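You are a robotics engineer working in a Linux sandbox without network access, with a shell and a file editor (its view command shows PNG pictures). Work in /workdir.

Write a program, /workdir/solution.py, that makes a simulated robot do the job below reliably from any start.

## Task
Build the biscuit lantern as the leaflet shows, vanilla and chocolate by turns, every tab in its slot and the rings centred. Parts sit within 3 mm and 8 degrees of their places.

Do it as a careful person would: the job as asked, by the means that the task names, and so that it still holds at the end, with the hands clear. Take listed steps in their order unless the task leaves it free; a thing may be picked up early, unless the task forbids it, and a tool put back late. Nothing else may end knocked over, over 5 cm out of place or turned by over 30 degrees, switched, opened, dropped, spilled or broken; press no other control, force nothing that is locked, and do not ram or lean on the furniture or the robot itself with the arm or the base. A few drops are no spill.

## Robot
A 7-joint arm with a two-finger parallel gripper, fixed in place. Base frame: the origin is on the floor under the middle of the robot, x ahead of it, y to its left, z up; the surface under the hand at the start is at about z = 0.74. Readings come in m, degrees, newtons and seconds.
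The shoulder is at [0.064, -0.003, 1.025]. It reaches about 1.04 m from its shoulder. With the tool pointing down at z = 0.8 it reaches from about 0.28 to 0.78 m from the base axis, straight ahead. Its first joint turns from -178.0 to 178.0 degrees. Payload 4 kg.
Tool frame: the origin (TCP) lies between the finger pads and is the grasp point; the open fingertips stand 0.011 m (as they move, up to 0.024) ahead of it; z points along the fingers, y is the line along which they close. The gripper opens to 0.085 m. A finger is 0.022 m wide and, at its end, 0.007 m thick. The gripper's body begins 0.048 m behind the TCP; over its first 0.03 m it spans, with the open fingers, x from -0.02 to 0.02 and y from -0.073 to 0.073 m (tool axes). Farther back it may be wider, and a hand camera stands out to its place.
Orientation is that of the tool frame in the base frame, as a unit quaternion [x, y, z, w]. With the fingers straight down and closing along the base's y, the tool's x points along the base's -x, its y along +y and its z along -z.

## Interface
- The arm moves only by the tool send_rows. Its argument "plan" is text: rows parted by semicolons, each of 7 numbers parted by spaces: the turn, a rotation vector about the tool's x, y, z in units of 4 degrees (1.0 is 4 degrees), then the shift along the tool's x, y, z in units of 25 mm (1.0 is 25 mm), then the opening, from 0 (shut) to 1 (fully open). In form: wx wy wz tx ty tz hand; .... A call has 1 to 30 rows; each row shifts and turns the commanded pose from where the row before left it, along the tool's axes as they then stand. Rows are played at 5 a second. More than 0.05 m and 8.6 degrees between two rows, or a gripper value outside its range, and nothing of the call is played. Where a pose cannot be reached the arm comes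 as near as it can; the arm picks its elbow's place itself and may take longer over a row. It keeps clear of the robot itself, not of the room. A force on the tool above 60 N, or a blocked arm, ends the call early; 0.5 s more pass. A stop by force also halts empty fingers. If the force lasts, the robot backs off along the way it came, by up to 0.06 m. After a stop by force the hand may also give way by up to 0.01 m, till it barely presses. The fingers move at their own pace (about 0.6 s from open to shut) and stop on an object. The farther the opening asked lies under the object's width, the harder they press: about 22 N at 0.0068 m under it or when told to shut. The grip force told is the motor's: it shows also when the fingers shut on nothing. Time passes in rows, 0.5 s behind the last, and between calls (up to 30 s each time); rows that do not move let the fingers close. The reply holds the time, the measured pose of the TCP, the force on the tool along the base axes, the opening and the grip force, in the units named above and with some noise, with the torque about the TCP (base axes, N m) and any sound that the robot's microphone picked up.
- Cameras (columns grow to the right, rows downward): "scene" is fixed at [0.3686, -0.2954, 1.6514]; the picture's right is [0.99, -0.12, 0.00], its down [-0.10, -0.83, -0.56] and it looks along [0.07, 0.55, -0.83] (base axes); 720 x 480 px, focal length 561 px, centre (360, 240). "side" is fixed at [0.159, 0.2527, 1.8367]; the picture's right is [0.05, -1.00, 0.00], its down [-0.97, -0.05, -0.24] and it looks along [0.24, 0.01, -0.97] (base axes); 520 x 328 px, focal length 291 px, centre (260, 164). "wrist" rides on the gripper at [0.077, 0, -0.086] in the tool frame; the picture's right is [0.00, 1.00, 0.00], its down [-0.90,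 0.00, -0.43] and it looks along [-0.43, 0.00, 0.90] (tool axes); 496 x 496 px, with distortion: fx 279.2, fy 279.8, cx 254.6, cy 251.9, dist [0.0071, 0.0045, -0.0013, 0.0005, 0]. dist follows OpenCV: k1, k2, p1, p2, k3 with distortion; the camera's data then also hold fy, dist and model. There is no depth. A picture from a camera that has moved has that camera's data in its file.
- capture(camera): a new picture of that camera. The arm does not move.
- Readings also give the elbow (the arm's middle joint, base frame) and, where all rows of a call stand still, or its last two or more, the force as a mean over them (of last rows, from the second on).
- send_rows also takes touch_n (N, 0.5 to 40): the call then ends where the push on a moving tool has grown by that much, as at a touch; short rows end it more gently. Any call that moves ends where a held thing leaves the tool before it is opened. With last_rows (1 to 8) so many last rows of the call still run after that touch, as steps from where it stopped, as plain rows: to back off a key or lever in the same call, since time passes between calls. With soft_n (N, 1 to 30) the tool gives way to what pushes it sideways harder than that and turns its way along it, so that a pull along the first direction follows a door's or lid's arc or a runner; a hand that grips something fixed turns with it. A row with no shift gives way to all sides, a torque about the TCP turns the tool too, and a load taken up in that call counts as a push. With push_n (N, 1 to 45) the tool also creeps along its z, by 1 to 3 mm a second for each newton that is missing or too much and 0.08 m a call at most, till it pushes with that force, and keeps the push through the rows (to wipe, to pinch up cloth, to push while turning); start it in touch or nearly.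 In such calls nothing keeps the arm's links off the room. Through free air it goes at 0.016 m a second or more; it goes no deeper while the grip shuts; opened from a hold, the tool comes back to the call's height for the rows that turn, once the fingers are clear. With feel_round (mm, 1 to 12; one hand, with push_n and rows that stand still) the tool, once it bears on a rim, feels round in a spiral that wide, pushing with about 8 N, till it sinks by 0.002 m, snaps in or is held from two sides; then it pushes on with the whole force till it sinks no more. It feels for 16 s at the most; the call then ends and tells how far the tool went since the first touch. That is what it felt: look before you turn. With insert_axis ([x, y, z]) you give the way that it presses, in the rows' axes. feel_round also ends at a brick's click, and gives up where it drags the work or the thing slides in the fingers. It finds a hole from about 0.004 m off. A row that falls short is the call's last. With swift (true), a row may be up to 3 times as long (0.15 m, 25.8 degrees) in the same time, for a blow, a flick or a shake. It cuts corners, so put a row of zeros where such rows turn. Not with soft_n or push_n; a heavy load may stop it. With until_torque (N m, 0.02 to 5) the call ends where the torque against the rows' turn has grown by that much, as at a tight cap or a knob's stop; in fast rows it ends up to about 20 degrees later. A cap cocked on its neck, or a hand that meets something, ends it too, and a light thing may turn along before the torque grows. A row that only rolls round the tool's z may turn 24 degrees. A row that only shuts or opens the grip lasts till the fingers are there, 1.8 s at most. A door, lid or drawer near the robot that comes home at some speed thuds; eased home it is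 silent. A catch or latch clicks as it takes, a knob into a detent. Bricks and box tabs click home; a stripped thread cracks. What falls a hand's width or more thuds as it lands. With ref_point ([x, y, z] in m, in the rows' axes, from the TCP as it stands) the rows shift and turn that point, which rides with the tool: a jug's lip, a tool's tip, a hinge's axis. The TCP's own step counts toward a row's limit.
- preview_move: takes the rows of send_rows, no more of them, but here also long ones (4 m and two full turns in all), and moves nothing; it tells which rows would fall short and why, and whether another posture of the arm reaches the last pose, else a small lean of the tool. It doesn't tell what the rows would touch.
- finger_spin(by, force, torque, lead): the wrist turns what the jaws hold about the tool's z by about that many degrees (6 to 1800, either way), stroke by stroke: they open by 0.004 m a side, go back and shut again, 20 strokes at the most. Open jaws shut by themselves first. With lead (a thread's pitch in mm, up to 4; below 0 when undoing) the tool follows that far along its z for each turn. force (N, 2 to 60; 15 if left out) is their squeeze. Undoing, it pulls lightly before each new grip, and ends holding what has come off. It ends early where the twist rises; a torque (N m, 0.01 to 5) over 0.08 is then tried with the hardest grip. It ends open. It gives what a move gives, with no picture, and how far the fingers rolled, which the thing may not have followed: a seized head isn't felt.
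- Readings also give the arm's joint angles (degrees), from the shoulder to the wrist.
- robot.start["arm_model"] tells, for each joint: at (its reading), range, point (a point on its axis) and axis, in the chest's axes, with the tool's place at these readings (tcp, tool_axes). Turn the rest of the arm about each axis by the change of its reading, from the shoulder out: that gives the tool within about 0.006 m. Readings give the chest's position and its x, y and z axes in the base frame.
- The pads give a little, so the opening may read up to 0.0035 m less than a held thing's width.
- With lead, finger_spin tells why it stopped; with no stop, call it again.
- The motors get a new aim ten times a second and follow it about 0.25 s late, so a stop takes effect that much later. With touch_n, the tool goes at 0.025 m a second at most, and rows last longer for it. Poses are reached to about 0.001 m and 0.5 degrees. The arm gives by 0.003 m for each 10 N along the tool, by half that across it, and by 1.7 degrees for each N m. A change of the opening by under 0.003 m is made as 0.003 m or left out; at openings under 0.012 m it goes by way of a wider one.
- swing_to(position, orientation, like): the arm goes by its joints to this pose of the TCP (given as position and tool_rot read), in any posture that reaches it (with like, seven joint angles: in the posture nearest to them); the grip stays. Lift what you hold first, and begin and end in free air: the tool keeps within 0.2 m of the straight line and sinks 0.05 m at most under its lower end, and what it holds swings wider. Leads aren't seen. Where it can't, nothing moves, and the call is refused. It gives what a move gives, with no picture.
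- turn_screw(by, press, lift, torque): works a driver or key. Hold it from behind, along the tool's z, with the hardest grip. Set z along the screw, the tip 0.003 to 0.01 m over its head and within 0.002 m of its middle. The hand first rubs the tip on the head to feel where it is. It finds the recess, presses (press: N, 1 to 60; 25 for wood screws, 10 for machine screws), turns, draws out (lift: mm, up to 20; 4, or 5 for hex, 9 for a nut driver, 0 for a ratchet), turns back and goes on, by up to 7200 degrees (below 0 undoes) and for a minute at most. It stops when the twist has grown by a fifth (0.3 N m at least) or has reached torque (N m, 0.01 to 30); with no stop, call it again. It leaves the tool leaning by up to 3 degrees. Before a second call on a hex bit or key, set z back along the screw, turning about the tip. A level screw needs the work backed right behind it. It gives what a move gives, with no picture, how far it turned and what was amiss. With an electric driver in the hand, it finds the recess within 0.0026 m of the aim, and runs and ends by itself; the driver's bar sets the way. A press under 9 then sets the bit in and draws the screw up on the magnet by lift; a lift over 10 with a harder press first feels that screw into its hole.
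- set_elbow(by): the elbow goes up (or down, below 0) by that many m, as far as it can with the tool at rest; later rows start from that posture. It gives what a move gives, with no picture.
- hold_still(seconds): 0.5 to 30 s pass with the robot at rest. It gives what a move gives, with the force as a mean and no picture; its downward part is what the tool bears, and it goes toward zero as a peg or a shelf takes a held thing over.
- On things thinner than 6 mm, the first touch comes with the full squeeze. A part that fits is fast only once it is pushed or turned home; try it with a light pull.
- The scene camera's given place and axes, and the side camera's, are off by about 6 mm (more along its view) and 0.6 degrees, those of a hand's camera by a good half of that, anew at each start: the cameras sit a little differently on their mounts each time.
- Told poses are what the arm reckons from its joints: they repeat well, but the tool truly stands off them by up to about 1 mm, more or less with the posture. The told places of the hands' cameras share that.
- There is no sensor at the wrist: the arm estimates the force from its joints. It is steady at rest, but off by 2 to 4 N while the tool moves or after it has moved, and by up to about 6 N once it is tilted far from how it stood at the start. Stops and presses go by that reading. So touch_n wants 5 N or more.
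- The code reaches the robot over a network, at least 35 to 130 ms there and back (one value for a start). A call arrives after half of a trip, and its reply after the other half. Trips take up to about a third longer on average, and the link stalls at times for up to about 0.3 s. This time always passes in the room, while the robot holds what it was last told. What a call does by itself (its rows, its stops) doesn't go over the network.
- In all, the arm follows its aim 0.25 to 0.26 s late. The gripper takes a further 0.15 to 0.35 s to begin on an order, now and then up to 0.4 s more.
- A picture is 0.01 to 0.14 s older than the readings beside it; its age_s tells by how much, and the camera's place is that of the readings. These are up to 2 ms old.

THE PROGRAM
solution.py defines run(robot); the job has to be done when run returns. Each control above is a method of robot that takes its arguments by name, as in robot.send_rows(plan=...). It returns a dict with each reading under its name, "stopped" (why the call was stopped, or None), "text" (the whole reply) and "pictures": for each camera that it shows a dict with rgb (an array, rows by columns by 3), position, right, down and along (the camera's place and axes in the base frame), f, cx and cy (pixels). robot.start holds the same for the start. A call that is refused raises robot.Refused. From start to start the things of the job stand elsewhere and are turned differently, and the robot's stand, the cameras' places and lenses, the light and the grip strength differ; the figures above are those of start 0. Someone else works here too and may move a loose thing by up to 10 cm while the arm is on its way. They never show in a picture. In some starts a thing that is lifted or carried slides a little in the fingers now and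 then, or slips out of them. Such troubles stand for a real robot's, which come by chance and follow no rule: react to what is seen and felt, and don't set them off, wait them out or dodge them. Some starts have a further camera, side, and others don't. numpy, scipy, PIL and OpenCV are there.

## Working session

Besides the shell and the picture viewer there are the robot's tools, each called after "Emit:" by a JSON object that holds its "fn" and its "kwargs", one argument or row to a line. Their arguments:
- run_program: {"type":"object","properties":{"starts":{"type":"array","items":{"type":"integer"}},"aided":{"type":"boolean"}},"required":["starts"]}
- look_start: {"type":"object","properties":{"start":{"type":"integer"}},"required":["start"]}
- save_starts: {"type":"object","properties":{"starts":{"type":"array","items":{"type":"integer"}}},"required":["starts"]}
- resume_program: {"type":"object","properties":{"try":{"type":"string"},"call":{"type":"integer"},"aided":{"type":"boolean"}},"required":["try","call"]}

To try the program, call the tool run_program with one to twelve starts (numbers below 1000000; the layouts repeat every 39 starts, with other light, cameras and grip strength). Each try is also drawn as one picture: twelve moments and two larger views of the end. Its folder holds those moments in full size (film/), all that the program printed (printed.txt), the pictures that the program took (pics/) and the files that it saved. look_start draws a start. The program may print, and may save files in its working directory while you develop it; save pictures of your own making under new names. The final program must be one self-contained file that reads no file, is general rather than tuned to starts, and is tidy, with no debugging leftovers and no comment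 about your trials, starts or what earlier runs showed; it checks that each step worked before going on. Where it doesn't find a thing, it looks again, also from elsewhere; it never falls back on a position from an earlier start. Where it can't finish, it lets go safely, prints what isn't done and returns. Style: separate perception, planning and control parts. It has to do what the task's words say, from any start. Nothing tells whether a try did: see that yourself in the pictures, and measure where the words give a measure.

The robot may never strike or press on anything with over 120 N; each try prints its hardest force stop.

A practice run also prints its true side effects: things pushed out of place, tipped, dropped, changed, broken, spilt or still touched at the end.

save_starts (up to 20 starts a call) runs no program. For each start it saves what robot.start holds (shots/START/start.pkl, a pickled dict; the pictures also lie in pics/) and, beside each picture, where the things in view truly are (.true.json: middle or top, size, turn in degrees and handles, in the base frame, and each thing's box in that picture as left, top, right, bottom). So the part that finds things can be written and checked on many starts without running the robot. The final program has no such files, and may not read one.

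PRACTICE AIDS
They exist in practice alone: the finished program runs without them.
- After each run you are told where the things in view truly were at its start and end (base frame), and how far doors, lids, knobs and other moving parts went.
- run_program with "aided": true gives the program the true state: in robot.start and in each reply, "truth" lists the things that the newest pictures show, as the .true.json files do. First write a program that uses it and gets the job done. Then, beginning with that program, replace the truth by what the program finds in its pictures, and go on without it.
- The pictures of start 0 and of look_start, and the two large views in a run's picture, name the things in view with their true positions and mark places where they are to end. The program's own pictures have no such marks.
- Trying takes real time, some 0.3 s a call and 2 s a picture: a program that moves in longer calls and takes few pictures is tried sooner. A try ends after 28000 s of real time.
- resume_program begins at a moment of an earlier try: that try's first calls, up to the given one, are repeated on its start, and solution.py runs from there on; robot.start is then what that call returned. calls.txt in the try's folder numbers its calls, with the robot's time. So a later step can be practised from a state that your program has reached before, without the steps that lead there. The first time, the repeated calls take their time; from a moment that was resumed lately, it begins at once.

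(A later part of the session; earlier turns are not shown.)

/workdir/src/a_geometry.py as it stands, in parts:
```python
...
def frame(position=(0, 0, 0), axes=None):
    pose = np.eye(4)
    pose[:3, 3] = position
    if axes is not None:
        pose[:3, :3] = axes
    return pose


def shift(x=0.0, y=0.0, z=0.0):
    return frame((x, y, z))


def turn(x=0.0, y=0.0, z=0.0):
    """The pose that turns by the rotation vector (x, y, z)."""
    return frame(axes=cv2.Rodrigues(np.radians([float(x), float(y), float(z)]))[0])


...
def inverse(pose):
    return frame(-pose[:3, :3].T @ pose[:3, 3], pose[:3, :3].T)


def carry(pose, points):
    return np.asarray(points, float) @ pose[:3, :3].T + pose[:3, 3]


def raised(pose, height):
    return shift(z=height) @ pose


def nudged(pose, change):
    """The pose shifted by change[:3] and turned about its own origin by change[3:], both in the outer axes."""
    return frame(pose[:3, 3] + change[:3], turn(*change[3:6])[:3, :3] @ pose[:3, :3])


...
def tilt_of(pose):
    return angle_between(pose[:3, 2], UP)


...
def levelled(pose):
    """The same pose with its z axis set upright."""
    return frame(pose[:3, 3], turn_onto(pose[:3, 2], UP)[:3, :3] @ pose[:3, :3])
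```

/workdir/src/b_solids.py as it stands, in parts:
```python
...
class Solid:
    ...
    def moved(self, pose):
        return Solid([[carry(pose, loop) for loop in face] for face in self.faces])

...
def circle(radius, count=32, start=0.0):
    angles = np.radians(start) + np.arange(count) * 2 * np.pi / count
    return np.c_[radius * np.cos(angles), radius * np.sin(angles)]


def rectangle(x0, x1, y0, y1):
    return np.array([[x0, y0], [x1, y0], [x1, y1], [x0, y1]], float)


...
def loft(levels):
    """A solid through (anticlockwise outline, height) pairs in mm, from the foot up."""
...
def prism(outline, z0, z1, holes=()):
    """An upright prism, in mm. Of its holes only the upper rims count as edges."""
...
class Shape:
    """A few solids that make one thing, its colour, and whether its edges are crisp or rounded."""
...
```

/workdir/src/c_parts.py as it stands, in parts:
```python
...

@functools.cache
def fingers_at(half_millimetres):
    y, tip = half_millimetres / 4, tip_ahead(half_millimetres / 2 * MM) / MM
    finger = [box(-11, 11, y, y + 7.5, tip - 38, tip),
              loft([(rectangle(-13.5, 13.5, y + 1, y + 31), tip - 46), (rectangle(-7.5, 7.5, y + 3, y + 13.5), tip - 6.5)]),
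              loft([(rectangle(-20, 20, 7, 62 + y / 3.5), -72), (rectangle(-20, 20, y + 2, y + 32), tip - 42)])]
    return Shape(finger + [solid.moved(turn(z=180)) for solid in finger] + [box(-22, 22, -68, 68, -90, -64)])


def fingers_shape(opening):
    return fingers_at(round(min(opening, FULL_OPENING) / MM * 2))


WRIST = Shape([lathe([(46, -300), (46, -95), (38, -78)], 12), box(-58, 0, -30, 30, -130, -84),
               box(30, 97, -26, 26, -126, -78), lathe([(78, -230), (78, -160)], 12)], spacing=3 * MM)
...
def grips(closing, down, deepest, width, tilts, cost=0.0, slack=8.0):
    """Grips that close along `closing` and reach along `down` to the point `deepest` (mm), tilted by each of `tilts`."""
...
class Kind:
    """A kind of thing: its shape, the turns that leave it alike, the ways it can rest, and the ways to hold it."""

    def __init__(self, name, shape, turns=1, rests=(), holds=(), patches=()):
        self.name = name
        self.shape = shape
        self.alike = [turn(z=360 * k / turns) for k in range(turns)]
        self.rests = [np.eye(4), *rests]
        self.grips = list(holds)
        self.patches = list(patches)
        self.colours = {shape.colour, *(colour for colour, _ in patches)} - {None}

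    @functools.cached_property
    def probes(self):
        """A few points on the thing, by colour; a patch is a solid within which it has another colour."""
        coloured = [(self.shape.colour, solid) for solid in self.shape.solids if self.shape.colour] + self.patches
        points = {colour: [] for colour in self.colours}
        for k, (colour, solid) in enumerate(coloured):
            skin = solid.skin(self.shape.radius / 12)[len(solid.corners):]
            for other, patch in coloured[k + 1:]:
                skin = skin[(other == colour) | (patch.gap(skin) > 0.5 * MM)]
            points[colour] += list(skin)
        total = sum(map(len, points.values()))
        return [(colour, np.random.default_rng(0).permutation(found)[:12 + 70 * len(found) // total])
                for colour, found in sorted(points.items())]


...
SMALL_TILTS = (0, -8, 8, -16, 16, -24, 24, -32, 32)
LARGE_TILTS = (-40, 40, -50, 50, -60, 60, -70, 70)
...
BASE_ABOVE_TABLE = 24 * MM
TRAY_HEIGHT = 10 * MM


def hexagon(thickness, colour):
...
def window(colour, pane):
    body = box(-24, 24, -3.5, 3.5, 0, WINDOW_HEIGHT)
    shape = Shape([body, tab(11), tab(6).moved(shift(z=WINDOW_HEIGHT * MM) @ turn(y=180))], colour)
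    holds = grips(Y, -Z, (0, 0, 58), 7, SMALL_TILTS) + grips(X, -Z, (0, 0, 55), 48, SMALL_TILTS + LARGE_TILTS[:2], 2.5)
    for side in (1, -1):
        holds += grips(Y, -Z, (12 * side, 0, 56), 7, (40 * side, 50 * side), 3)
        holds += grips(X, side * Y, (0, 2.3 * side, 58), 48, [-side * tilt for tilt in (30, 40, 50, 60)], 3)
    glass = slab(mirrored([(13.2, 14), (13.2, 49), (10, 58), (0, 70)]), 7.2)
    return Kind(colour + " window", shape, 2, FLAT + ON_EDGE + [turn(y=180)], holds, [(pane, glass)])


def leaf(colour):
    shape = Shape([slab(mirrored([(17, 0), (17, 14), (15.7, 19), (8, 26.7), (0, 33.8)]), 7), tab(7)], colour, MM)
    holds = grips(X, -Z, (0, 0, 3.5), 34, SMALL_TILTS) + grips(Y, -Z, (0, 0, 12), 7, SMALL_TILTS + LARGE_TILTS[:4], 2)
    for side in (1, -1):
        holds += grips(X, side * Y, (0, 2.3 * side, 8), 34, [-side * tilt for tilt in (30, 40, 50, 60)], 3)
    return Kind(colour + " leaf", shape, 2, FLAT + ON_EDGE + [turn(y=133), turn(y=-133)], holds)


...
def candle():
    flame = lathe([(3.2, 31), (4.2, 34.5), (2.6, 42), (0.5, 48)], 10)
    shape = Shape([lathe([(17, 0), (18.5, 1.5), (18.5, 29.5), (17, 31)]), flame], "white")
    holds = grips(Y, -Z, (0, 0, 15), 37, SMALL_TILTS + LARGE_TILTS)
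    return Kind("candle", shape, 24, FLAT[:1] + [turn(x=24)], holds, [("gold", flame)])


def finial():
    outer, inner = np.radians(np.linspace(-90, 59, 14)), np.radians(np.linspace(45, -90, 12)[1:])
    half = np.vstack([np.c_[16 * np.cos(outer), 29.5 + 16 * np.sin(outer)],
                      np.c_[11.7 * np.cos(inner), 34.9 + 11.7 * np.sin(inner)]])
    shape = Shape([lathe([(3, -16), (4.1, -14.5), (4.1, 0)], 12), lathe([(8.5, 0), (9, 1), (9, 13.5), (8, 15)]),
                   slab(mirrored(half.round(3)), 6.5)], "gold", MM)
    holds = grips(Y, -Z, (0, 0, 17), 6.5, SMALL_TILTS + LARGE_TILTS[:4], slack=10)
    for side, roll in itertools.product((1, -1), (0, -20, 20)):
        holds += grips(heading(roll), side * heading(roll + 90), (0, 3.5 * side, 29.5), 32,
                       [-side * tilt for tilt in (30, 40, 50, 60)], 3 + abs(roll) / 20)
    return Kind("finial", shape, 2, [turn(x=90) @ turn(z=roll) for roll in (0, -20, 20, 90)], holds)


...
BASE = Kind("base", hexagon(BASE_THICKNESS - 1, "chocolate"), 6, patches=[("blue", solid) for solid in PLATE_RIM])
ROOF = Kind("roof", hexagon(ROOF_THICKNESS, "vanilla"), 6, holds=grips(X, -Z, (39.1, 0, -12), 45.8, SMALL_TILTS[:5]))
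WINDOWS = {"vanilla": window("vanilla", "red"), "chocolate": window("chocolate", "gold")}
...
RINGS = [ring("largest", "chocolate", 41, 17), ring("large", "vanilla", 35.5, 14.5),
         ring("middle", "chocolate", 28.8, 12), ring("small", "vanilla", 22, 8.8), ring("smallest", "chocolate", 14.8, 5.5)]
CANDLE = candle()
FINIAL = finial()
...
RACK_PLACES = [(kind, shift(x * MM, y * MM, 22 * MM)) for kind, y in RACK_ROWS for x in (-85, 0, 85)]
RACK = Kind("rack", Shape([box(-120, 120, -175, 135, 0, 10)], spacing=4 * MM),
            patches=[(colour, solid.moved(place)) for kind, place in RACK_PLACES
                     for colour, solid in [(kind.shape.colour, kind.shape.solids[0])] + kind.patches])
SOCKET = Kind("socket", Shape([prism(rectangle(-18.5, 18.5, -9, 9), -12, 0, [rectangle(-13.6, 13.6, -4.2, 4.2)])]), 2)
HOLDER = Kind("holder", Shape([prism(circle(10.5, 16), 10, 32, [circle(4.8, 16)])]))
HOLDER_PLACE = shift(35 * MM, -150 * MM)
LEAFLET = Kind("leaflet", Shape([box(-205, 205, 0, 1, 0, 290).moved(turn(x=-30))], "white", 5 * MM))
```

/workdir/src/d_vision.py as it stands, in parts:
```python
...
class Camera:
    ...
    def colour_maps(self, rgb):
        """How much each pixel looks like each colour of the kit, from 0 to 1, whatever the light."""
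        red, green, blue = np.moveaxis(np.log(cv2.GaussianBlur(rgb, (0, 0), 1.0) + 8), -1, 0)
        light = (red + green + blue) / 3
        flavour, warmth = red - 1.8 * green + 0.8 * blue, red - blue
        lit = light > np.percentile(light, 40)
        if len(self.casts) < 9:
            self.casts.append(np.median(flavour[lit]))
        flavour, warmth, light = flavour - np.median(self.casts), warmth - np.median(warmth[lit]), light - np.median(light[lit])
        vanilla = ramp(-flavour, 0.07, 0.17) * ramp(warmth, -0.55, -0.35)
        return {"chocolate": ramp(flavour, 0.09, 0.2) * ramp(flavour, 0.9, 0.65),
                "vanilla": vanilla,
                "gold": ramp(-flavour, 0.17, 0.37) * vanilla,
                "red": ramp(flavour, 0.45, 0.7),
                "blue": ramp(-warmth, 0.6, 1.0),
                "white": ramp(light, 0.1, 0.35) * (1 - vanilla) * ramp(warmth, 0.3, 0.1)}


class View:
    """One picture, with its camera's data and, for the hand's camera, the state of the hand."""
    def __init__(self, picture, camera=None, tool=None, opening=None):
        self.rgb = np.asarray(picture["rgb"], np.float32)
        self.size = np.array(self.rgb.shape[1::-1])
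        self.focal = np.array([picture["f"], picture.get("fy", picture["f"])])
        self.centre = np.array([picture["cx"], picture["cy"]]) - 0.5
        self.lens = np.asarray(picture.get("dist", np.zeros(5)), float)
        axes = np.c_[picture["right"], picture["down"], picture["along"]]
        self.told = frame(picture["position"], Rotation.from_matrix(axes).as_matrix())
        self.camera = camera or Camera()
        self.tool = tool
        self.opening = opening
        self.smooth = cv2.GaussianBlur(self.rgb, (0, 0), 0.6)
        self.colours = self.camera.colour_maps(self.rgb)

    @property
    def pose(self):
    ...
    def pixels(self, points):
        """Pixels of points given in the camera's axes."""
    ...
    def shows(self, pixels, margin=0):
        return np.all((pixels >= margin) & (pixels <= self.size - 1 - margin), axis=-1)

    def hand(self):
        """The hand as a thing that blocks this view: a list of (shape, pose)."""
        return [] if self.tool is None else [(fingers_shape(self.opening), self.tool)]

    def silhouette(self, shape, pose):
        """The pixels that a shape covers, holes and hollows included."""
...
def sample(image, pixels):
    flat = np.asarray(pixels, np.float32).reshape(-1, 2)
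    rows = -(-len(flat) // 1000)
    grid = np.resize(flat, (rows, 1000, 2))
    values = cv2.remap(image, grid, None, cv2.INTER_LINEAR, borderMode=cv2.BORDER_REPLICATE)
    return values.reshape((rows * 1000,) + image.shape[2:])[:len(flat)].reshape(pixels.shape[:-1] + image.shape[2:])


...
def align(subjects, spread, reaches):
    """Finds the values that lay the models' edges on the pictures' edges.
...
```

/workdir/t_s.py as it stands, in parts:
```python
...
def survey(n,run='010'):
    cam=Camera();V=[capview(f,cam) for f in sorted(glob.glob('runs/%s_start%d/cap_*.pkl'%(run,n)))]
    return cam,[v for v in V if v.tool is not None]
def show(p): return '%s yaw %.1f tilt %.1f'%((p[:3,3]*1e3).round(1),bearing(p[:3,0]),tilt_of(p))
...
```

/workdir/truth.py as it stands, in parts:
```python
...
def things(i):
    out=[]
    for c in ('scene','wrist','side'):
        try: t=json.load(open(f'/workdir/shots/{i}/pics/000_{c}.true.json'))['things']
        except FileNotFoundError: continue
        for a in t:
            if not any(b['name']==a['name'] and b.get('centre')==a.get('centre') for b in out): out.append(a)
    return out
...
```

View /workdir/v/a.png

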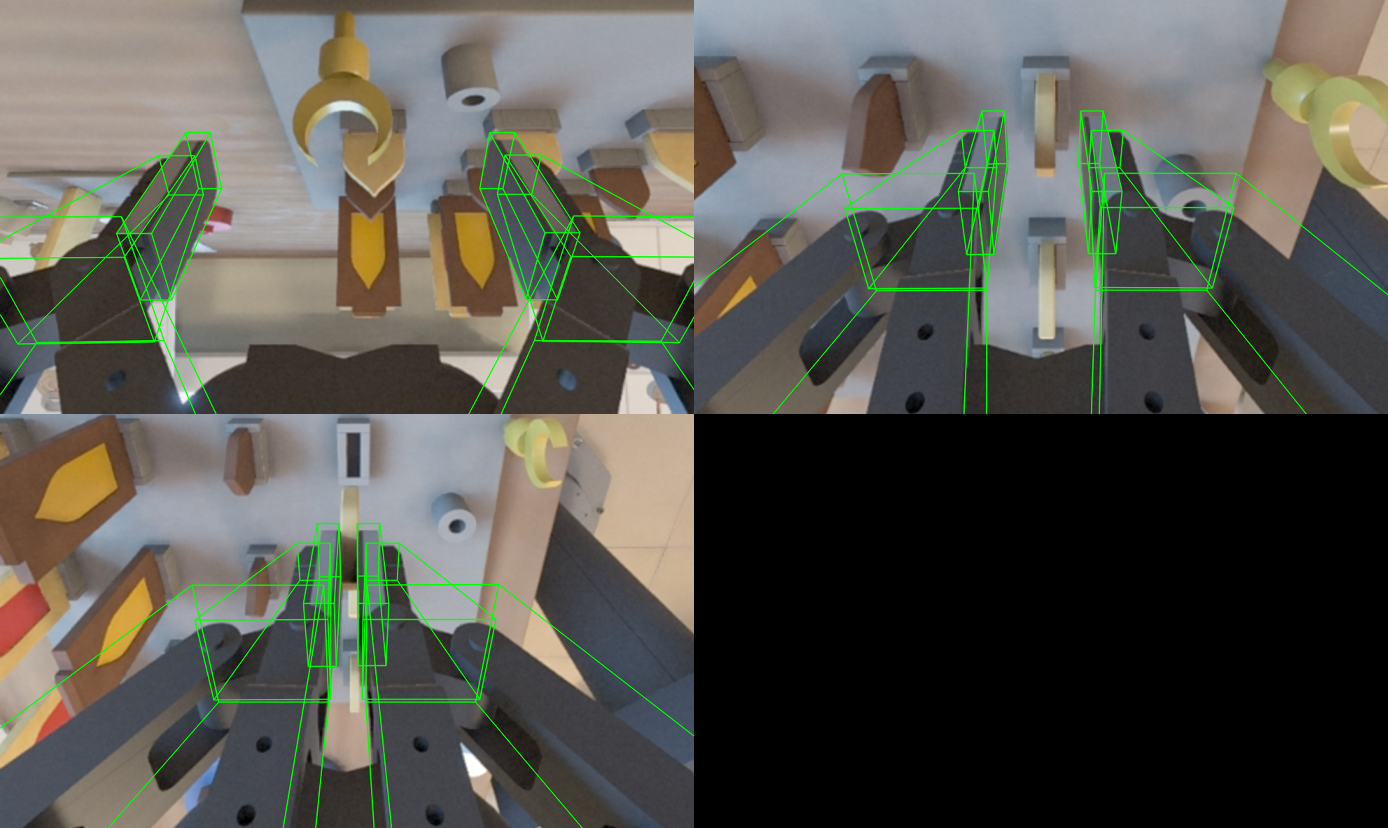

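```bash
cd /workdir; python3 - <<'E'
s=open('src/c_parts.py').read()
s=s.replace('''              loft([(rectangle(-13.5, 13.5, y + 1, y + 31), tip - 46), (rectangle(-7.5, 7.5, y + 3, y + 13.5), tip - 6.5)]),
              loft([(rectangle(-20, 20, 7, 62 + y / 3.5), -72), (rectangle(-20, 20, y + 2, y + 32), tip - 42)])]''',
'''              loft([(rectangle(-11, 11, y + 1, y + 21), tip - 42), (rectangle(-7.5, 7.5, y + 3, y + 13.5), tip - 6.5)]),
              loft([(rectangle(-20, 20, 7, 62 + y / 3.5), -72), (rectangle(-17, 17, y + 2, y + 30), tip - 40)])]''')
s=s.replace('''    """A kind of thing: its shape, the turns that leave it alike, the ways it can rest, and the ways to hold it."""

    def __init__(self, name, shape, turns=1, rests=(), holds=(), patches=()):
        self.name = name
        self.shape = shape
''','''    """A kind of thing: its shape, the turns that leave it alike, the ways it can rest, and the ways to hold it.

    It sinks into its seat by `depth`, with `play` along its x and y; the hand keeps `berth` more away from it (all mm).
    """

    def __init__(self, name, shape, turns=1, rests=(), holds=(), patches=(), depth=0, play=(1.2, 1.2), berth=0):
        self.name = name
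        self.shape = shape
        self.depth = depth * MM
        self.play = np.array(play) * MM
        self.berth = berth * MM
''')
s=s.replace("holds, [(pane, glass)])","holds, [(pane, glass)], 11, TAB_PLAY)")
s=s.replace('''    holds = grips(X, -Z, (0, 0, 3.5), 34, SMALL_TILTS) + grips(Y, -Z, (0, 0, 12), 7, SMALL_TILTS + LARGE_TILTS[:4], 2)
    for side in (1, -1):
''','''    holds = grips(X, -Z, (0, 0, 3.5), 34, SMALL_TILTS) + grips(Y, -Z, (0, 0, 12), 7, SMALL_TILTS + LARGE_TILTS[:4], 2)
    for side in (1, -1):
        holds += grips(X, -Z, (0, 5 * side, 3.5), 34, (0, -8 * side, -16 * side), 0.2)
''')
s=s.replace("[turn(y=133), turn(y=-133)], holds)","[turn(y=133), turn(y=-133)], holds, (), 7, TAB_PLAY)")
s=s.replace('holds, [("gold", flame)])','holds, [("gold", flame)], 12)')
s=s.replace("for roll in (0, -20, 20, 90)], holds)","for roll in (0, -20, 20, 90)], holds, (), 16)")
s=s.replace("SMALL_TILTS[:5]))","SMALL_TILTS[:5]),\n            depth=6, play=(0.6, 0.6))")
s=s.replace("TRAY_HEIGHT = 10 * MM\n","TRAY_HEIGHT = 10 * MM\nTAB_PLAY = (1.8, 0.6)\n")
s=s.replace("box(-120, 120, -175, 135, 0, 10)","box(-139, 139, -185, 133, 0, 10)")
s=s.replace("prism(circle(10.5, 16), 10, 32, [circle(4.8, 16)])","prism(circle(11, 16), -22, 0, [circle(4.8, 16)])")
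s=s.replace("HOLDER_PLACE = shift(35 * MM, -150 * MM)","HOLDER_PLACE = shift(45 * MM, -156.4 * MM, 32 * MM)")
s=s.replace('''box(-205, 205, 0, 1, 0, 290).moved(turn(x=-30))], "white", 5 * MM))''','''box(-201, 201, 0, 1, 0, 293).moved(turn(x=-25))], "white", 5 * MM), berth=20)''')
s=s.replace('''ROOF = Kind(''','''PLATE = Kind("plate", Shape([prism(circle(80, 16), -24, -11)], spacing=4 * MM))
ROOF = Kind(''')
s=s.replace('''WRIST = Shape(''','''@functools.cache
def hand_points(opening):
    return np.vstack([fingers_shape(opening).skin, WRIST.skin])


WRIST = Shape(''')
open('src/c_parts.py','w').write(s)
E
cat > src/e_search.py <<'E'
# ======================================================================================================================
# Perception: finding things
# ======================================================================================================================

SURE = 0.6
LIKELY = 0.42


class Thing:
    """A thing of some kind, its pose where that is known, and other poses at which it may be."""

    def __init__(self, kind, pose=None):
        self.kind = kind
        self.shape = kind.shape
        self.pose = pose
        self.leads = []

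    @property
    def middle(self):
        return carry(self.pose, self.shape.middle)

    @property
    def foot(self):
        return carry(self.pose, self.shape.corners)[:, 2].min()


class Evidence:
    """Where some views show a kind's colours that no known thing accounts for."""

    def __init__(self, kind, views, known):
        self.kind = kind
        self.views = views
        self.maps = []
        for view in views:
            free = np.ones(view.rgb.shape[:2], np.float32)
            for thing in known:
                if thing.shape.colour:
                    coloured = view.tinted(thing.kind.colours) if thing.kind is not LEAFLET else 1
                    free *= 1 - coloured * cv2.dilate(view.silhouette(thing.shape, thing.pose), np.ones((7, 7)))
            for shape, pose in view.hand():
                free *= 1 - cv2.dilate(view.silhouette(shape, pose), np.ones((9, 9)))
            free[[0, -1]] = free[:, [0, -1]] = 0
            self.maps.append({colour: np.dstack([view.colours[colour] * free, free]) for colour in kind.colours})

    def share(self, colour, points):
        """For groups of points (last but one axis), the share that falls on the colour, over all views."""
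        total = np.zeros(points.shape[:-2] + (2,))
        for view, maps in zip(self.views, self.maps):
            back = inverse(view.pose)
            ahead = carry(back, points[..., 0, :])
            near = (ahead[..., 2] > 0.03) & view.shows(view.pixels(ahead), -150)
            if near.any():
                total[near] += sample(maps[colour], view.pixels(carry(back, points[near]))).mean(-2)
        return total[..., 0] / (total[..., 1] + 0.15 * len(self.views) ** 0.7)

    def score(self, poses):
        """How well the kind lies on its colours at each of these poses."""
        poses = np.asarray(poses)
        shares = [self.share(colour, np.einsum("nij,mj->nmi", poses[:, :3, :3], points) + poses[:, None, :3, 3])
                  for colour, points in self.kind.probes]
        return np.average(shares, 0, [len(points) for _, points in self.kind.probes])

    def seeds(self, colour, radius, levels, around, within):
        """The likeliest spots for a patch of this colour and size, near a point and at these heights."""
        cell = max(3 * MM, radius / 12)
        steps = np.arange(-within, within, cell)
        grid = np.stack(np.meshgrid(steps, steps, indexing="ij"), -1) + around[:2]
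        size = int(radius / cell) | 1
        found = []
        for z in levels:
            spots = np.dstack([grid, np.full(grid.shape[:2], z)])
            share = self.share(colour, spots[:, :, None]) ** 2
            share = cv2.GaussianBlur(share, (0, 0), size / 2) - cv2.GaussianBlur(share, (0, 0), size * 1.2)
            peaks = (share == cv2.dilate(share, np.ones((2 * size + 1,) * 2))) & (share > 0.01)
            found += zip(share[peaks], spots[peaks])
        seeds = []
        for _, spot in sorted(found, key=lambda peak: -peak[0]):
            if all(np.linalg.norm(spot - seed) > radius for seed in seeds):
                seeds.append(spot)
        return seeds[:5]

    def swarm(self, seed, rest, floors, rng):
        """The best pose near the seed: resting in one way on one of the floors, or, with no rest given, in any way."""
        shape, count = self.kind.shape, 1500 if rest is None else 300
        middles = seed + rng.normal(0, shape.radius * 0.4, (count, 3))
        if rest is None:
            axes = Rotation.random(count, rng).as_matrix()
            freedom = np.ones(6)
        else:
            axes = Rotation.from_euler("z", rng.uniform(0, 2 * np.pi, (count, 1))).as_matrix() @ rest[:3, :3]
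            middles[:, 2] = rng.choice(floors, count) - ((shape.corners - shape.middle) @ rest[2, :3]).min()
            freedom = np.array([1, 1, 0, 0, 0, 1.0])
        poses = np.tile(np.eye(4), (count, 1, 1))
        for step in np.geomspace(0.2, 0.015, 7):
            poses[:, :3, :3], poses[:, :3, 3] = axes, middles - axes @ shape.middle
            scores = self.score(poses)
            best = np.argsort(-scores)[np.arange(count) % (count // 12)]
            change = rng.normal(0, step, (count, 6)) * freedom
            change[:count // 12] = 0
            axes = Rotation.from_rotvec(change[:, 3:] * 1.5).as_matrix() @ axes[best]
            middles = middles[best] + change[:, :3] * shape.radius
        return scores.max(), poses[scores.argmax()]

    def confidence(self, pose, fit):
        return float(np.cbrt(fit.support * fit.outline * self.score([pose])[0]))


def spread(across, up, tilt, yaw):
    """How unsure a pose is, in mm and degrees."""
    return np.array([across * MM, across * MM, up * MM, tilt, tilt, yaw])


class Scene:
    """What is known about the table and the things on it."""

    def __init__(self):
        self.table = 0.74
        self.rng = np.random.default_rng(1)
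        self.things = []
        self.base, self.plate, self.rack, self.holder, self.leaflet = map(self.add, (BASE, PLATE, RACK, HOLDER, LEAFLET))
        self.sockets = [self.add(SOCKET) for _ in RACK_PLACES]
        self.racked = [self.add(kind) for kind, _ in RACK_PLACES]
        self.parts = self.racked + [self.add(kind) for kind in [ROOF, *RINGS, CANDLE, FINIAL]]
        self.lantern = [self.base, self.plate]

    def add(self, kind):
        self.things.append(Thing(kind))
        return self.things[-1]

    def known(self, *but):
        return [thing for thing in self.things if thing.pose is not None and thing not in but]

    def loose(self, kind=None):
        return [part for part in self.parts if part not in self.lantern and kind in (None, part.kind)]

    def blockers(self, view, *but):
        return view.hand() + [(thing.shape, thing.pose) for thing in self.known(*but) if thing is not self.leaflet]

    def floors(self, around, within):
        """The levels on which a thing may lie near a point."""
        tops = [thing.pose[2, 3] for thing in self.lantern if thing.kind in (BASE, ROOF) and thing.pose is not None
                and np.linalg.norm((thing.pose[:3, 3] - around)[:2]) < within + 0.07]
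        return [self.table, self.table + TRAY_HEIGHT] + tops

    def gaps(self, points, *but):
        """How far each point is from the known things, up to 30 mm."""
        gaps = np.full(len(points), 30 * MM)
        for thing in self.known(*but):
            near = ((points - thing.middle) ** 2).sum(1) < (thing.shape.radius + 30 * MM + thing.kind.berth) ** 2
            if near.any():
                gap = thing.shape.gap(carry(inverse(thing.pose), points[near])) - thing.kind.berth
                gaps[near] = np.minimum(gaps[near], gap)
        return gaps

    # One thing

    def fit(self, thing, pose, views, unsure, reaches):
        """The thing's pose near the given one that agrees best with the views' edges, and that fit."""
        pivot = shift(*thing.shape.middle)
        blockers = [self.blockers(view, thing) for view in views]

        def posed(values):
            return nudged(pose @ pivot, values) @ inverse(pivot)

        fit = align(lambda values: [(view, thing.shape, posed(values), blocked) for view, blocked in zip(views, blockers)],
                    unsure, reaches)
        return posed(fit.values), fit

    def refine(self, thing, pose, views, unsure=spread(6, 4, 10, 12)):
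        """A free fit, or a level one where that agrees as well with the views."""
        free = self.fit(thing, pose, views, unsure, (8, 5, 3, 2, 2))
        if tilt_of(free[0]) > 9:
            return free
        pivot = shift(*thing.shape.middle)
        level = levelled(free[0] @ pivot) @ inverse(pivot)
        foot = carry(level, thing.shape.corners)[:, 2].min()
        floor = min(self.floors(level[:3, 3], 0), key=lambda z: abs(z - foot))
        lies = abs(floor - foot) < 3 * MM and thing not in self.racked + self.lantern
        level = self.fit(thing, raised(level, (floor - foot) * lies), views, spread(2, 0.5 if lies else 2, 0.01, 8), (3, 2, 2))
        return level if level[1].support > free[1].support - 0.08 else free

    def search(self, thing, views, around, within, fallen=False):
        """Places where the views may show the thing: a list of (confidence, pose), the best first."""
        evidence = Evidence(thing.kind, views, self.known(thing))
        floors = self.floors(around, within) if fallen else [self.table + TRAY_HEIGHT, self.table]
        levels = [floor + rise for floor in floors for rise in {5 * MM, np.clip(thing.shape.middle[2], 5 * MM, 35 * MM)}]
        found = []
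        for seed in evidence.seeds(thing.shape.colour, thing.shape.radius, levels, around, within):
            guesses = [evidence.swarm(seed, rest, floors, self.rng) for rest in thing.kind.rests + [None] * 3 * fallen]
            guesses.sort(key=lambda guess: -guess[0])
            fits = [self.refine(thing, pose, views) for score, pose in guesses[:4] if score > max(0.25, guesses[0][0] - 0.15)]
            found += sorted(((evidence.confidence(*fit), fit[0]) for fit in fits), key=lambda lead: -lead[0])[:1]
        return sorted(found, key=lambda lead: -lead[0])

    def track(self, thing, views):
        """Brings a loose thing's pose up to date from close views. Tells whether they show it."""
        pose, fit = self.refine(thing, thing.pose, views)
        confidence = Evidence(thing.kind, views, self.known(thing)).confidence(pose, fit)
        if confidence < SURE or fit.support < 0.7:
            for other, lead in self.search(thing, views, thing.middle, 0.12)[:1]:
                if other > confidence + 0.03:
                    confidence, pose = other, lead
        if confidence > LIKELY:
            thing.pose = pose
        return confidence > LIKELY

    def find(self, thing, views, around, within, fallen=False):
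        """Searches the views for a thing and keeps the likeliest places. Tells whether there is any."""
        leads = [pose for confidence, pose in self.search(thing, views, around, within, fallen) if confidence > LIKELY - 0.07]
        thing.pose, *thing.leads = leads or [None]
        return bool(leads)

    # Groups of things

    def fit_group(self, things, views, unsure, reaches, held=()):
        """The common move that lays some things on the views' edges, and that fit."""
        pivot = frame(things[0].pose[:3, 3])
        blockers = {(view, thing): self.blockers(view, thing) + [(shape, view.tool @ pose) for shape, pose in held]
                    for view in views for thing in things}

        def move(values):
            return nudged(pivot, values) @ inverse(pivot)

        fit = align(lambda values: [(view, thing.shape, move(values) @ thing.pose, blocked)
                                    for (view, thing), blocked in blockers.items()], unsure, reaches)
        return move(fit.values), fit

    def move_lantern(self, move):
        for thing in self.lantern:
            thing.pose = move @ thing.pose

    def find_base(self, views, around, within):
        """Finds the base, wherever it was before, and moves what stands on it along."""
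        evidence = Evidence(BASE, views, [])
        height = self.table + BASE_ABOVE_TABLE
        old = [thing.pose for thing in self.lantern]
        for thing in self.lantern:
            thing.pose = None
        found = []
        for seed in evidence.seeds("chocolate", BASE.shape.radius, [height], around, within):
            guess = evidence.swarm(seed, np.eye(4), [height + BASE.shape.corners[:, 2].min()], self.rng)[1]
            pose, fit = self.fit(self.base, guess, views, spread(8, 6, 0.01, 12), (10, 7, 5, 3, 2))
            found.append((evidence.confidence(pose, fit), pose))
        confidence, pose = max(found, key=lambda lead: lead[0], default=(0, None))
        for thing, before in zip(self.lantern, old):
            thing.pose = before
        if confidence < LIKELY - 0.07:
            return False
        if old[0] is None:
            self.base.pose = self.plate.pose = pose
        else:
            self.move_lantern(nearest_alike(BASE, pose, old[0]) @ inverse(old[0]))
        return True

    def calibrate(self, camera, views, height_known):
        """Finds where the hand's camera truly sits, and the base with it, from views of the base."""
        told, pose = camera.correction, self.base.pose
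        if not height_known:
            pose = raised(pose, self.table + BASE_ABOVE_TABLE - pose[2, 3])

        def subjects(values):
            camera.correction = told @ nudged(np.eye(4), values[:6])
            return [(view, BASE.shape, nudged(pose, values[6:]), self.blockers(view, self.base)) for view in views]

        fit = align(subjects, np.r_[spread(4, 6, 0.5, 0.5), spread(8, 3 if height_known else 0.3, 0.01, 5)], (10, 6, 4, 3, 2, 2))
        self.base.pose = self.plate.pose = subjects(fit.values)[0][2]
        self.table = self.base.pose[2, 3] - BASE_ABOVE_TABLE
        return fit.support > 0.6

    def find_rack(self, views):
        """Finds the rack by its windows' panes, and notes which of its sockets hold a part."""
        evidence = Evidence(RACK, views, self.lantern)
        guesses = [] if self.rack.pose is None else [self.rack.pose]
        for kind in WINDOWS.values():
            for seed in evidence.seeds(kind.patches[0][0], 15 * MM, [self.table + 60 * MM], self.base.middle, 0.6):
                guesses += [shift(seed[0], seed[1], self.table + place[2, 3]) @ turn(z=yaw) @ inverse(place)
                            for yaw in range(0, 360, 3) for other, place in RACK_PLACES if other is kind]
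        if not guesses:
            return False
        guess = guesses[np.argmax(evidence.score(guesses))]
        fit = align(lambda values: [(view, kind.shape, nudged(guess, values) @ place, view.hand())
                                    for view in views for kind, place in RACK_PLACES], spread(8, 0.2, 0.01, 4), (8, 5, 3, 2))
        if fit.support < 0.45:
            return False
        self.rack.pose = nudged(guess, fit.values)
        self.holder.pose = self.rack.pose @ HOLDER_PLACE
        for socket, part, (_, place) in zip(self.sockets, self.racked, RACK_PLACES):
            socket.pose = self.rack.pose @ place
            if part not in self.lantern:
                part.pose = socket.pose
        return True

    def find_leaflet(self, views):
        """Finds the leaflet, which stands behind the base and faces the front."""
        evidence = Evidence(LEAFLET, views, [])
        behind = frame(np.r_[self.base.pose[:2, 3], self.table], self.rack.pose[:3, :3])
        guesses = [behind @ shift(x, y) @ turn(z=yaw) for x in np.arange(-0.2, 0.2, 0.015)
                   for y in np.arange(0.1, 0.4, 0.015) for yaw in (-10, -5, 0, 5, 10)]
        rims = [evidence.score([guess @ shift(*step) for guess in guesses]) for step in ((0, -0.03), (0.03, 0), (-0.03, 0))]
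        guess = guesses[np.argmax(evidence.score(guesses) - 0.15 * np.mean(rims, 0))]
        self.leaflet.pose = self.fit(self.leaflet, guess, views, spread(15, 0.1, 0.01, 5), (25, 15, 8, 4))[0]

    # A part in the hand

    def fit_held(self, thing, in_hand, view):
        """The pose of a held part in the tool's axes, and that fit. It can slide and turn between the pads."""
        blockers = self.blockers(view, thing)

        def attempt(start, unsure, reaches):
            fit = align(lambda values: [(view, thing.shape, view.tool @ nudged(np.eye(4), values) @ start, blockers)],
                        np.array(unsure) * ([MM] * 3 + [1] * 3), reaches)
            return nudged(np.eye(4), fit.values) @ start, fit

        best = attempt(in_hand, (1, 0.6, 1, 0.7, 1.5, 0.7), (5, 3, 2, 2))
        if best[1].support < 0.75:
            for down, along, twist in itertools.product((0, 6), (0, -5, 5), (0, -10, 10)):
                start = shift(along * MM, 0, down * MM) @ turn(y=twist) @ in_hand
                other = attempt(start, (4, 0.8, 4, 1.5, 6, 1.5), (12, 7, 4, 2, 2))
                if other[1].support > best[1].support + 0.05:
                    best = other
        return best


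def nearest_alike(kind, pose, other):
    """Of the poses in which a thing looks the same, the one that is turned least from `other`."""
    return max((pose @ alike for alike in kind.alike), key=lambda same: np.trace(same[:3, :3].T @ other[:3, :3]))


E
python3 - <<'E'
s=open('/workdir/src/d_vision.py').read()
s=s.replace('''        self.colours = self.camera.colour_maps(self.rgb)
''','''        self.colours = self.camera.colour_maps(self.rgb)
        self.tints = {}
''')
s=s.replace('''    def hand(self):''','''    def tinted(self, colours):
        """How much each pixel is at or beside any of these colours."""
        key = frozenset(colours)
        if key not in self.tints:
            self.tints[key] = cv2.dilate(np.max([self.colours[colour] for colour in colours], 0), np.ones((5, 5)))
        return self.tints[key]

    def hand(self):''')
s=s.rstrip()+"\n\n\n"
open('/workdir/src/d_vision.py','w').write(s)
s=open('/workdir/src/c_parts.py').read().rstrip()+"\n\n\n"
open('/workdir/src/c_parts.py','w').write(s)
E
cat > t_r.py <<'E'
from t_s import *
for n in map(int,sys.argv[1:]):
    cam,V=survey(n);S=Scene();C=np.array([.06,0,0.]);t=time.time()
    st=truth.start(n);ok=[]
    for name,p in st['pictures'].items():
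        S0=Scene();ok.append((name,S0.find_base([View(p)],C,.8) and S0.base.pose[:2,3]))
    print(n,ok,round(time.time()-t,1))
    print(S.find_base(V,C,.8),S.calibrate(cam,V,False),show(S.base.pose),S.find_rack(V),show(S.rack.pose),round(time.time()-t,1))
    S.find_leaflet(V);print('leaflet',show(inverse(S.rack.pose)@S.leaflet.pose),round(time.time()-t,1))
    for th in S.parts[12:]:
        r=S.search(th,V,S.base.middle,.55)
        if r: th.pose=r[0][1]
        print('  ',th.kind.name,show(th.pose) if r else None,[(round(s,2),*(p[:2,3]*1e3).astype(int).tolist()) for s,p in r][:3],round(time.time()-t,1))
    pickle.dump((cam.correction,[(t.kind.name,t.pose) for t in S.things]),open('sv%d.pkl'%n,'wb'))
E
export OMP_NUM_THREADS=1; (python3 t_r.py 28 4 11 > o1.txt 2>&1 &  python3 t_r.py 26 29 34 > o2.txt 2>&1; wait); cat o1.txt o2.txt | sed 's/np.float64//g' | cut -c1-170
```

```text
28 [('scene', array([ 0.402, -0.04 ])), ('wrist', array([ 0.42 , -0.049])), ('side', False)] 1.1
True True [419.6 -49.6 764. ] yaw 180.0 tilt 0.0 True [ 417.3 -335.5  739.9] yaw -92.6 tilt 0.0 4.4
leaflet [-361.8  170.1    0.1] yaw 3.4 tilt 0.0 5.3
   roof [284.4 203.2 763.6] yaw -156.9 tilt 0.0 [(0.66, 284, 203)] 6.3
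   largest ring [503.5 168.5 760.7] yaw -46.8 tilt 0.0 [(0.66, 503, 168), (0.36, -161, -481), (0.31, -152, 269)] 9.1
   large ring [525.  296.2 760.3] yaw 86.8 tilt 0.0 [(0.53, 525, 296), (0.25, 253, -226), (0.24, 326, 346)] 11.4
   middle ring [395.3 369.5 760.6] yaw -49.4 tilt 0.0 [(0.54, 395, 369), (0.4, -151, 282), (0.37, -156, 281)] 13.7
   small ring [308.7 347.8 760.4] yaw -83.7 tilt 0.0 [(0.55, 308, 347), (0.42, 231, -244)] 15.7
   smallest ring [412.7 213.4 761.1] yaw -57.0 tilt 0.0 [(0.59, 412, 213), (0.46, -137, 336), (0.46, -137, 336)] 17.9
   candle [ 386.1 -478.3  747.6] yaw -15.3 tilt 27.7 [(0.58, 386, -478), (0.42, 617, -205), (0.31, 619, 87)] 22.9
   finial [ 239.5 -232.8  766.8] yaw -101.3 tilt 0.0 [(0.75, 239, -232)] 24.8
4 [('scene', array([0.47 , 0.082])), ('wrist', array([0.47 , 0.101])), ('side', array([0.457, 0.107]))] 1.0
True True [469.3  99.8 764. ] yaw 180.0 tilt 0.0 True [ 455.8 -170.6  740. ] yaw -88.9 tilt 0.0 4.1
leaflet [-159.6  226.     0.1] yaw 1.6 tilt 0.0 4.9
   roof [366.9 356.8 763.8] yaw -122.5 tilt 0.0 [(0.58, 366, 356), (0.18, 627, 472)] 5.9
   largest ring [535.9 308.4 760.6] yaw -52.0 tilt 0.0 [(0.58, 535, 308), (0.36, 661, -471), (0.24, 439, 479)] 8.1
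   large ring [613.9 428.9 760.4] yaw 163.8 tilt 0.0 [(0.64, 613, 428), (0.26, 263, -131), (0.26, 310, 499)] 10.2
   middle ring [440.9 491.6 760.4] yaw -138.3 tilt 0.0 [(0.5, 440, 491), (0.37, 658, -459)] 12.3
   small ring [329.7 495.5 760.3] yaw 113.2 tilt 0.0 [(0.52, 329, 495), (0.4, 276, -123), (0.33, 345, 322)] 14.4
   smallest ring [516.9 395.2 761.2] yaw -31.4 tilt 0.0 [(0.46, 516, 395), (0.44, 661, -431), (0.31, 660, -445)] 16.3
   candle [314.6 -78.3 750.4] yaw -67.0 tilt 0.0 [(0.47, 314, -78), (0.27, 749, 279), (0.24, 735, 268)] 20.8
   finial [ 286.5 -135.   767.2] yaw -23.4 tilt 0.0 [(0.7, 286, -134)] 22.6
11 [('scene', array([0.304, 0.428])), ('wrist', False), ('side', array([0.312, 0.445]))] 1.0
True True [297.2 438.2 764. ] yaw 165.0 tilt 0.0 True [492.5 234.  740.1] yaw -42.6 tilt 0.0 4.2
leaflet [-174.3  252.9   -0.1] yaw 9.7 tilt 0.0 4.9
   roof [ 67.5 519.4 764.4] yaw -132.7 tilt 0.0 [(0.58, 67, 519), (0.34, 137, 847)] 6.0
   largest ring [207.3 616.6 760.8] yaw -20.3 tilt 0.0 [(0.56, 207, 616), (0.26, -11, 723), (0.22, -299, 12)] 7.9
   large ring [134.5 798.7 762. ] yaw -117.8 tilt 13.3 [(0.57, 134, 798), (0.38, 545, 200), (0.34, 822, 35)] 9.9
   middle ring [-296.8   -6.   778.2] yaw 65.6 tilt 84.0 [(0.31, -296, -5), (0.31, -17, 701), (0.3, 810, 181)] 12.0
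   small ring [-86.7 583.6 761.1] yaw 170.3 tilt 0.0 [(0.56, -86, 583), (0.46, 536, 210), (0.38, 807, 48)] 14.0
   smallest ring [ 74.  644.5 761. ] yaw -43.9 tilt 0.0 [(0.42, 73, 644), (0.29, 817, 192), (0.27, -19, 720)] 16.4
   candle [281.1 218.6 748.4] yaw 26.0 tilt 25.9 [(0.59, 281, 218), (0.43, 62, 31), (0.43, 293, 700)] 21.4
   finial [526.6 209.  767.2] yaw 130.7 tilt 0.0 [(0.63, 526, 209)] 23.1
26 [('scene', array([0.319, 0.4  ])), ('wrist', array([0.333, 0.401])), ('side', array([0.332, 0.403]))] 1.0
True True [331.7 402.1 764. ] yaw 164.9 tilt 0.0 True [527.6 200.  740.1] yaw -47.3 tilt 0.0 4.3
leaflet [-437.6  169.2   -0.1] yaw 6.8 tilt 0.0 5.1
   roof [ 87.7 475.5 764.5] yaw -73.9 tilt 0.0 [(0.58, 87, 475), (0.18, 142, 771)] 6.3
   largest ring [248.6 556.3 760.8] yaw 21.5 tilt 0.0 [(0.64, 248, 556), (0.25, 22, 646), (0.18, -283, 30)] 8.4
   large ring [132.9 731.4 761.1] yaw -122.6 tilt 0.0 [(0.56, 132, 731), (0.3, 654, 11), (0.24, -55, 580)] 10.7
   middle ring [ 32.1 661.2 761.2] yaw 163.7 tilt 0.0 [(0.42, 32, 661), (0.25, 852, 159), (0.19, -266, 27)] 12.7
   small ring [-44.6 594.8 760.9] yaw 161.7 tilt 0.0 [(0.59, -44, 594), (0.45, 661, 10), (0.38, -60, 844)] 14.7
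   smallest ring [111.8 582.8 761.2] yaw -80.6 tilt 0.0 [(0.43, 111, 582), (0.3, 853, 154), (0.3, 853, 155)] 17.1
   candle [407.8 107.5 752.7] yaw 72.7 tilt 22.2 [(0.51, 407, 107), (0.38, 62, 32), (0.36, 579, 459)] 22.1
   finial [639.4  15.9 751.8] yaw 79.1 tilt 101.5 [(0.61, 639, 15)] 24.4
29 [('scene', array([0.466, 0.319])), ('wrist', array([0.47 , 0.334])), ('side', array([0.472, 0.338]))] 0.9
True True [473.3 332.1 764. ] yaw 104.9 tilt 0.0 True [686.7 134.4 740.1] yaw -45.0 tilt 0.0 3.6
leaflet [-295.9  212.    -0.1] yaw 9.2 tilt 0.0 4.2
   roof [246.1 384.  764.3] yaw -97.2 tilt 0.0 [(0.72, 246, 384), (0.16, 310, 674), (0.16, 211, 408)] 5.6
   largest ring [410.6 560.5 760.9] yaw -135.7 tilt 0.0 [(0.62, 410, 560), (0.28, 923, -20), (0.21, 115, 587)] 7.2
   large ring [308.  633.4 759.9] yaw 151.1 tilt 0.0 [(0.55, 308, 633), (0.29, 74, 470), (0.28, 458, 92)] 9.3
   middle ring [124.  606.8 758.9] yaw -156.8 tilt 18.4 [(0.53, 123, 606), (0.3, 973, -28)] 10.9
   small ring [ 83.2 467.1 760.1] yaw -78.7 tilt 29.7 [(0.64, 83, 467), (0.41, 451, 83)] 12.9
   smallest ring [303.  518.2 761. ] yaw -174.8 tilt 0.0 [(0.46, 302, 518), (0.41, 936, -18), (0.4, 950, -29)] 14.9
   candle [620.1 -61.8 750.1] yaw 14.2 tilt 0.0 [(0.59, 620, -61), (0.59, 620, -61), (0.43, 481, 602)] 19.0
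   finial [448.2  68.5 749.3] yaw 129.1 tilt 82.7 [(0.68, 448, 68)] 21.2
34 [('scene', array([0.436, 0.379])), ('wrist', array([0.438, 0.367])), ('side', array([0.435, 0.375]))] 1.0
True True [438.3 368.7 764. ] yaw 45.0 tilt 0.0 True [651.8 171.4 740.2] yaw -44.9 tilt 0.0 4.1
leaflet [-238.2  215.9   -0.2] yaw 1.6 tilt 0.0 4.8
   roof [157.9 437.8 764.2] yaw -35.9 tilt 0.0 [(0.73, 157, 437), (0.17, 286, 718)] 6.0
   largest ring [391.8 533.8 760.2] yaw -17.1 tilt 14.0 [(0.63, 391, 533), (0.27, 144, 651)] 7.9
   large ring [281.8 668.2 760.8] yaw -127.0 tilt 0.0 [(0.67, 281, 668), (0.28, 32, 508), (0.27, 45, 842)] 10.3
   middle ring [144.2 634.2 760.8] yaw -51.4 tilt 0.0 [(0.5, 144, 634), (0.29, 930, 36), (0.22, 210, 568)] 12.1
   small ring [ 41.8 511.  759.4] yaw -81.1 tilt 29.3 [(0.7, 41, 511), (0.39, 580, 65), (0.39, 580, 65)] 14.2
   smallest ring [225.5 577.8 761. ] yaw -165.8 tilt 0.0 [(0.52, 225, 577), (0.39, 926, 36)] 15.9
   candle [415.8 140.7 747.7] yaw -115.2 tilt 25.8 [(0.62, 415, 140), (0.36, 505, 651), (0.36, 505, 651)] 20.6
   finial [566.5  68.  767.3] yaw -179.6 tilt 0.0 [(0.64, 566, 68)] 22.5
```

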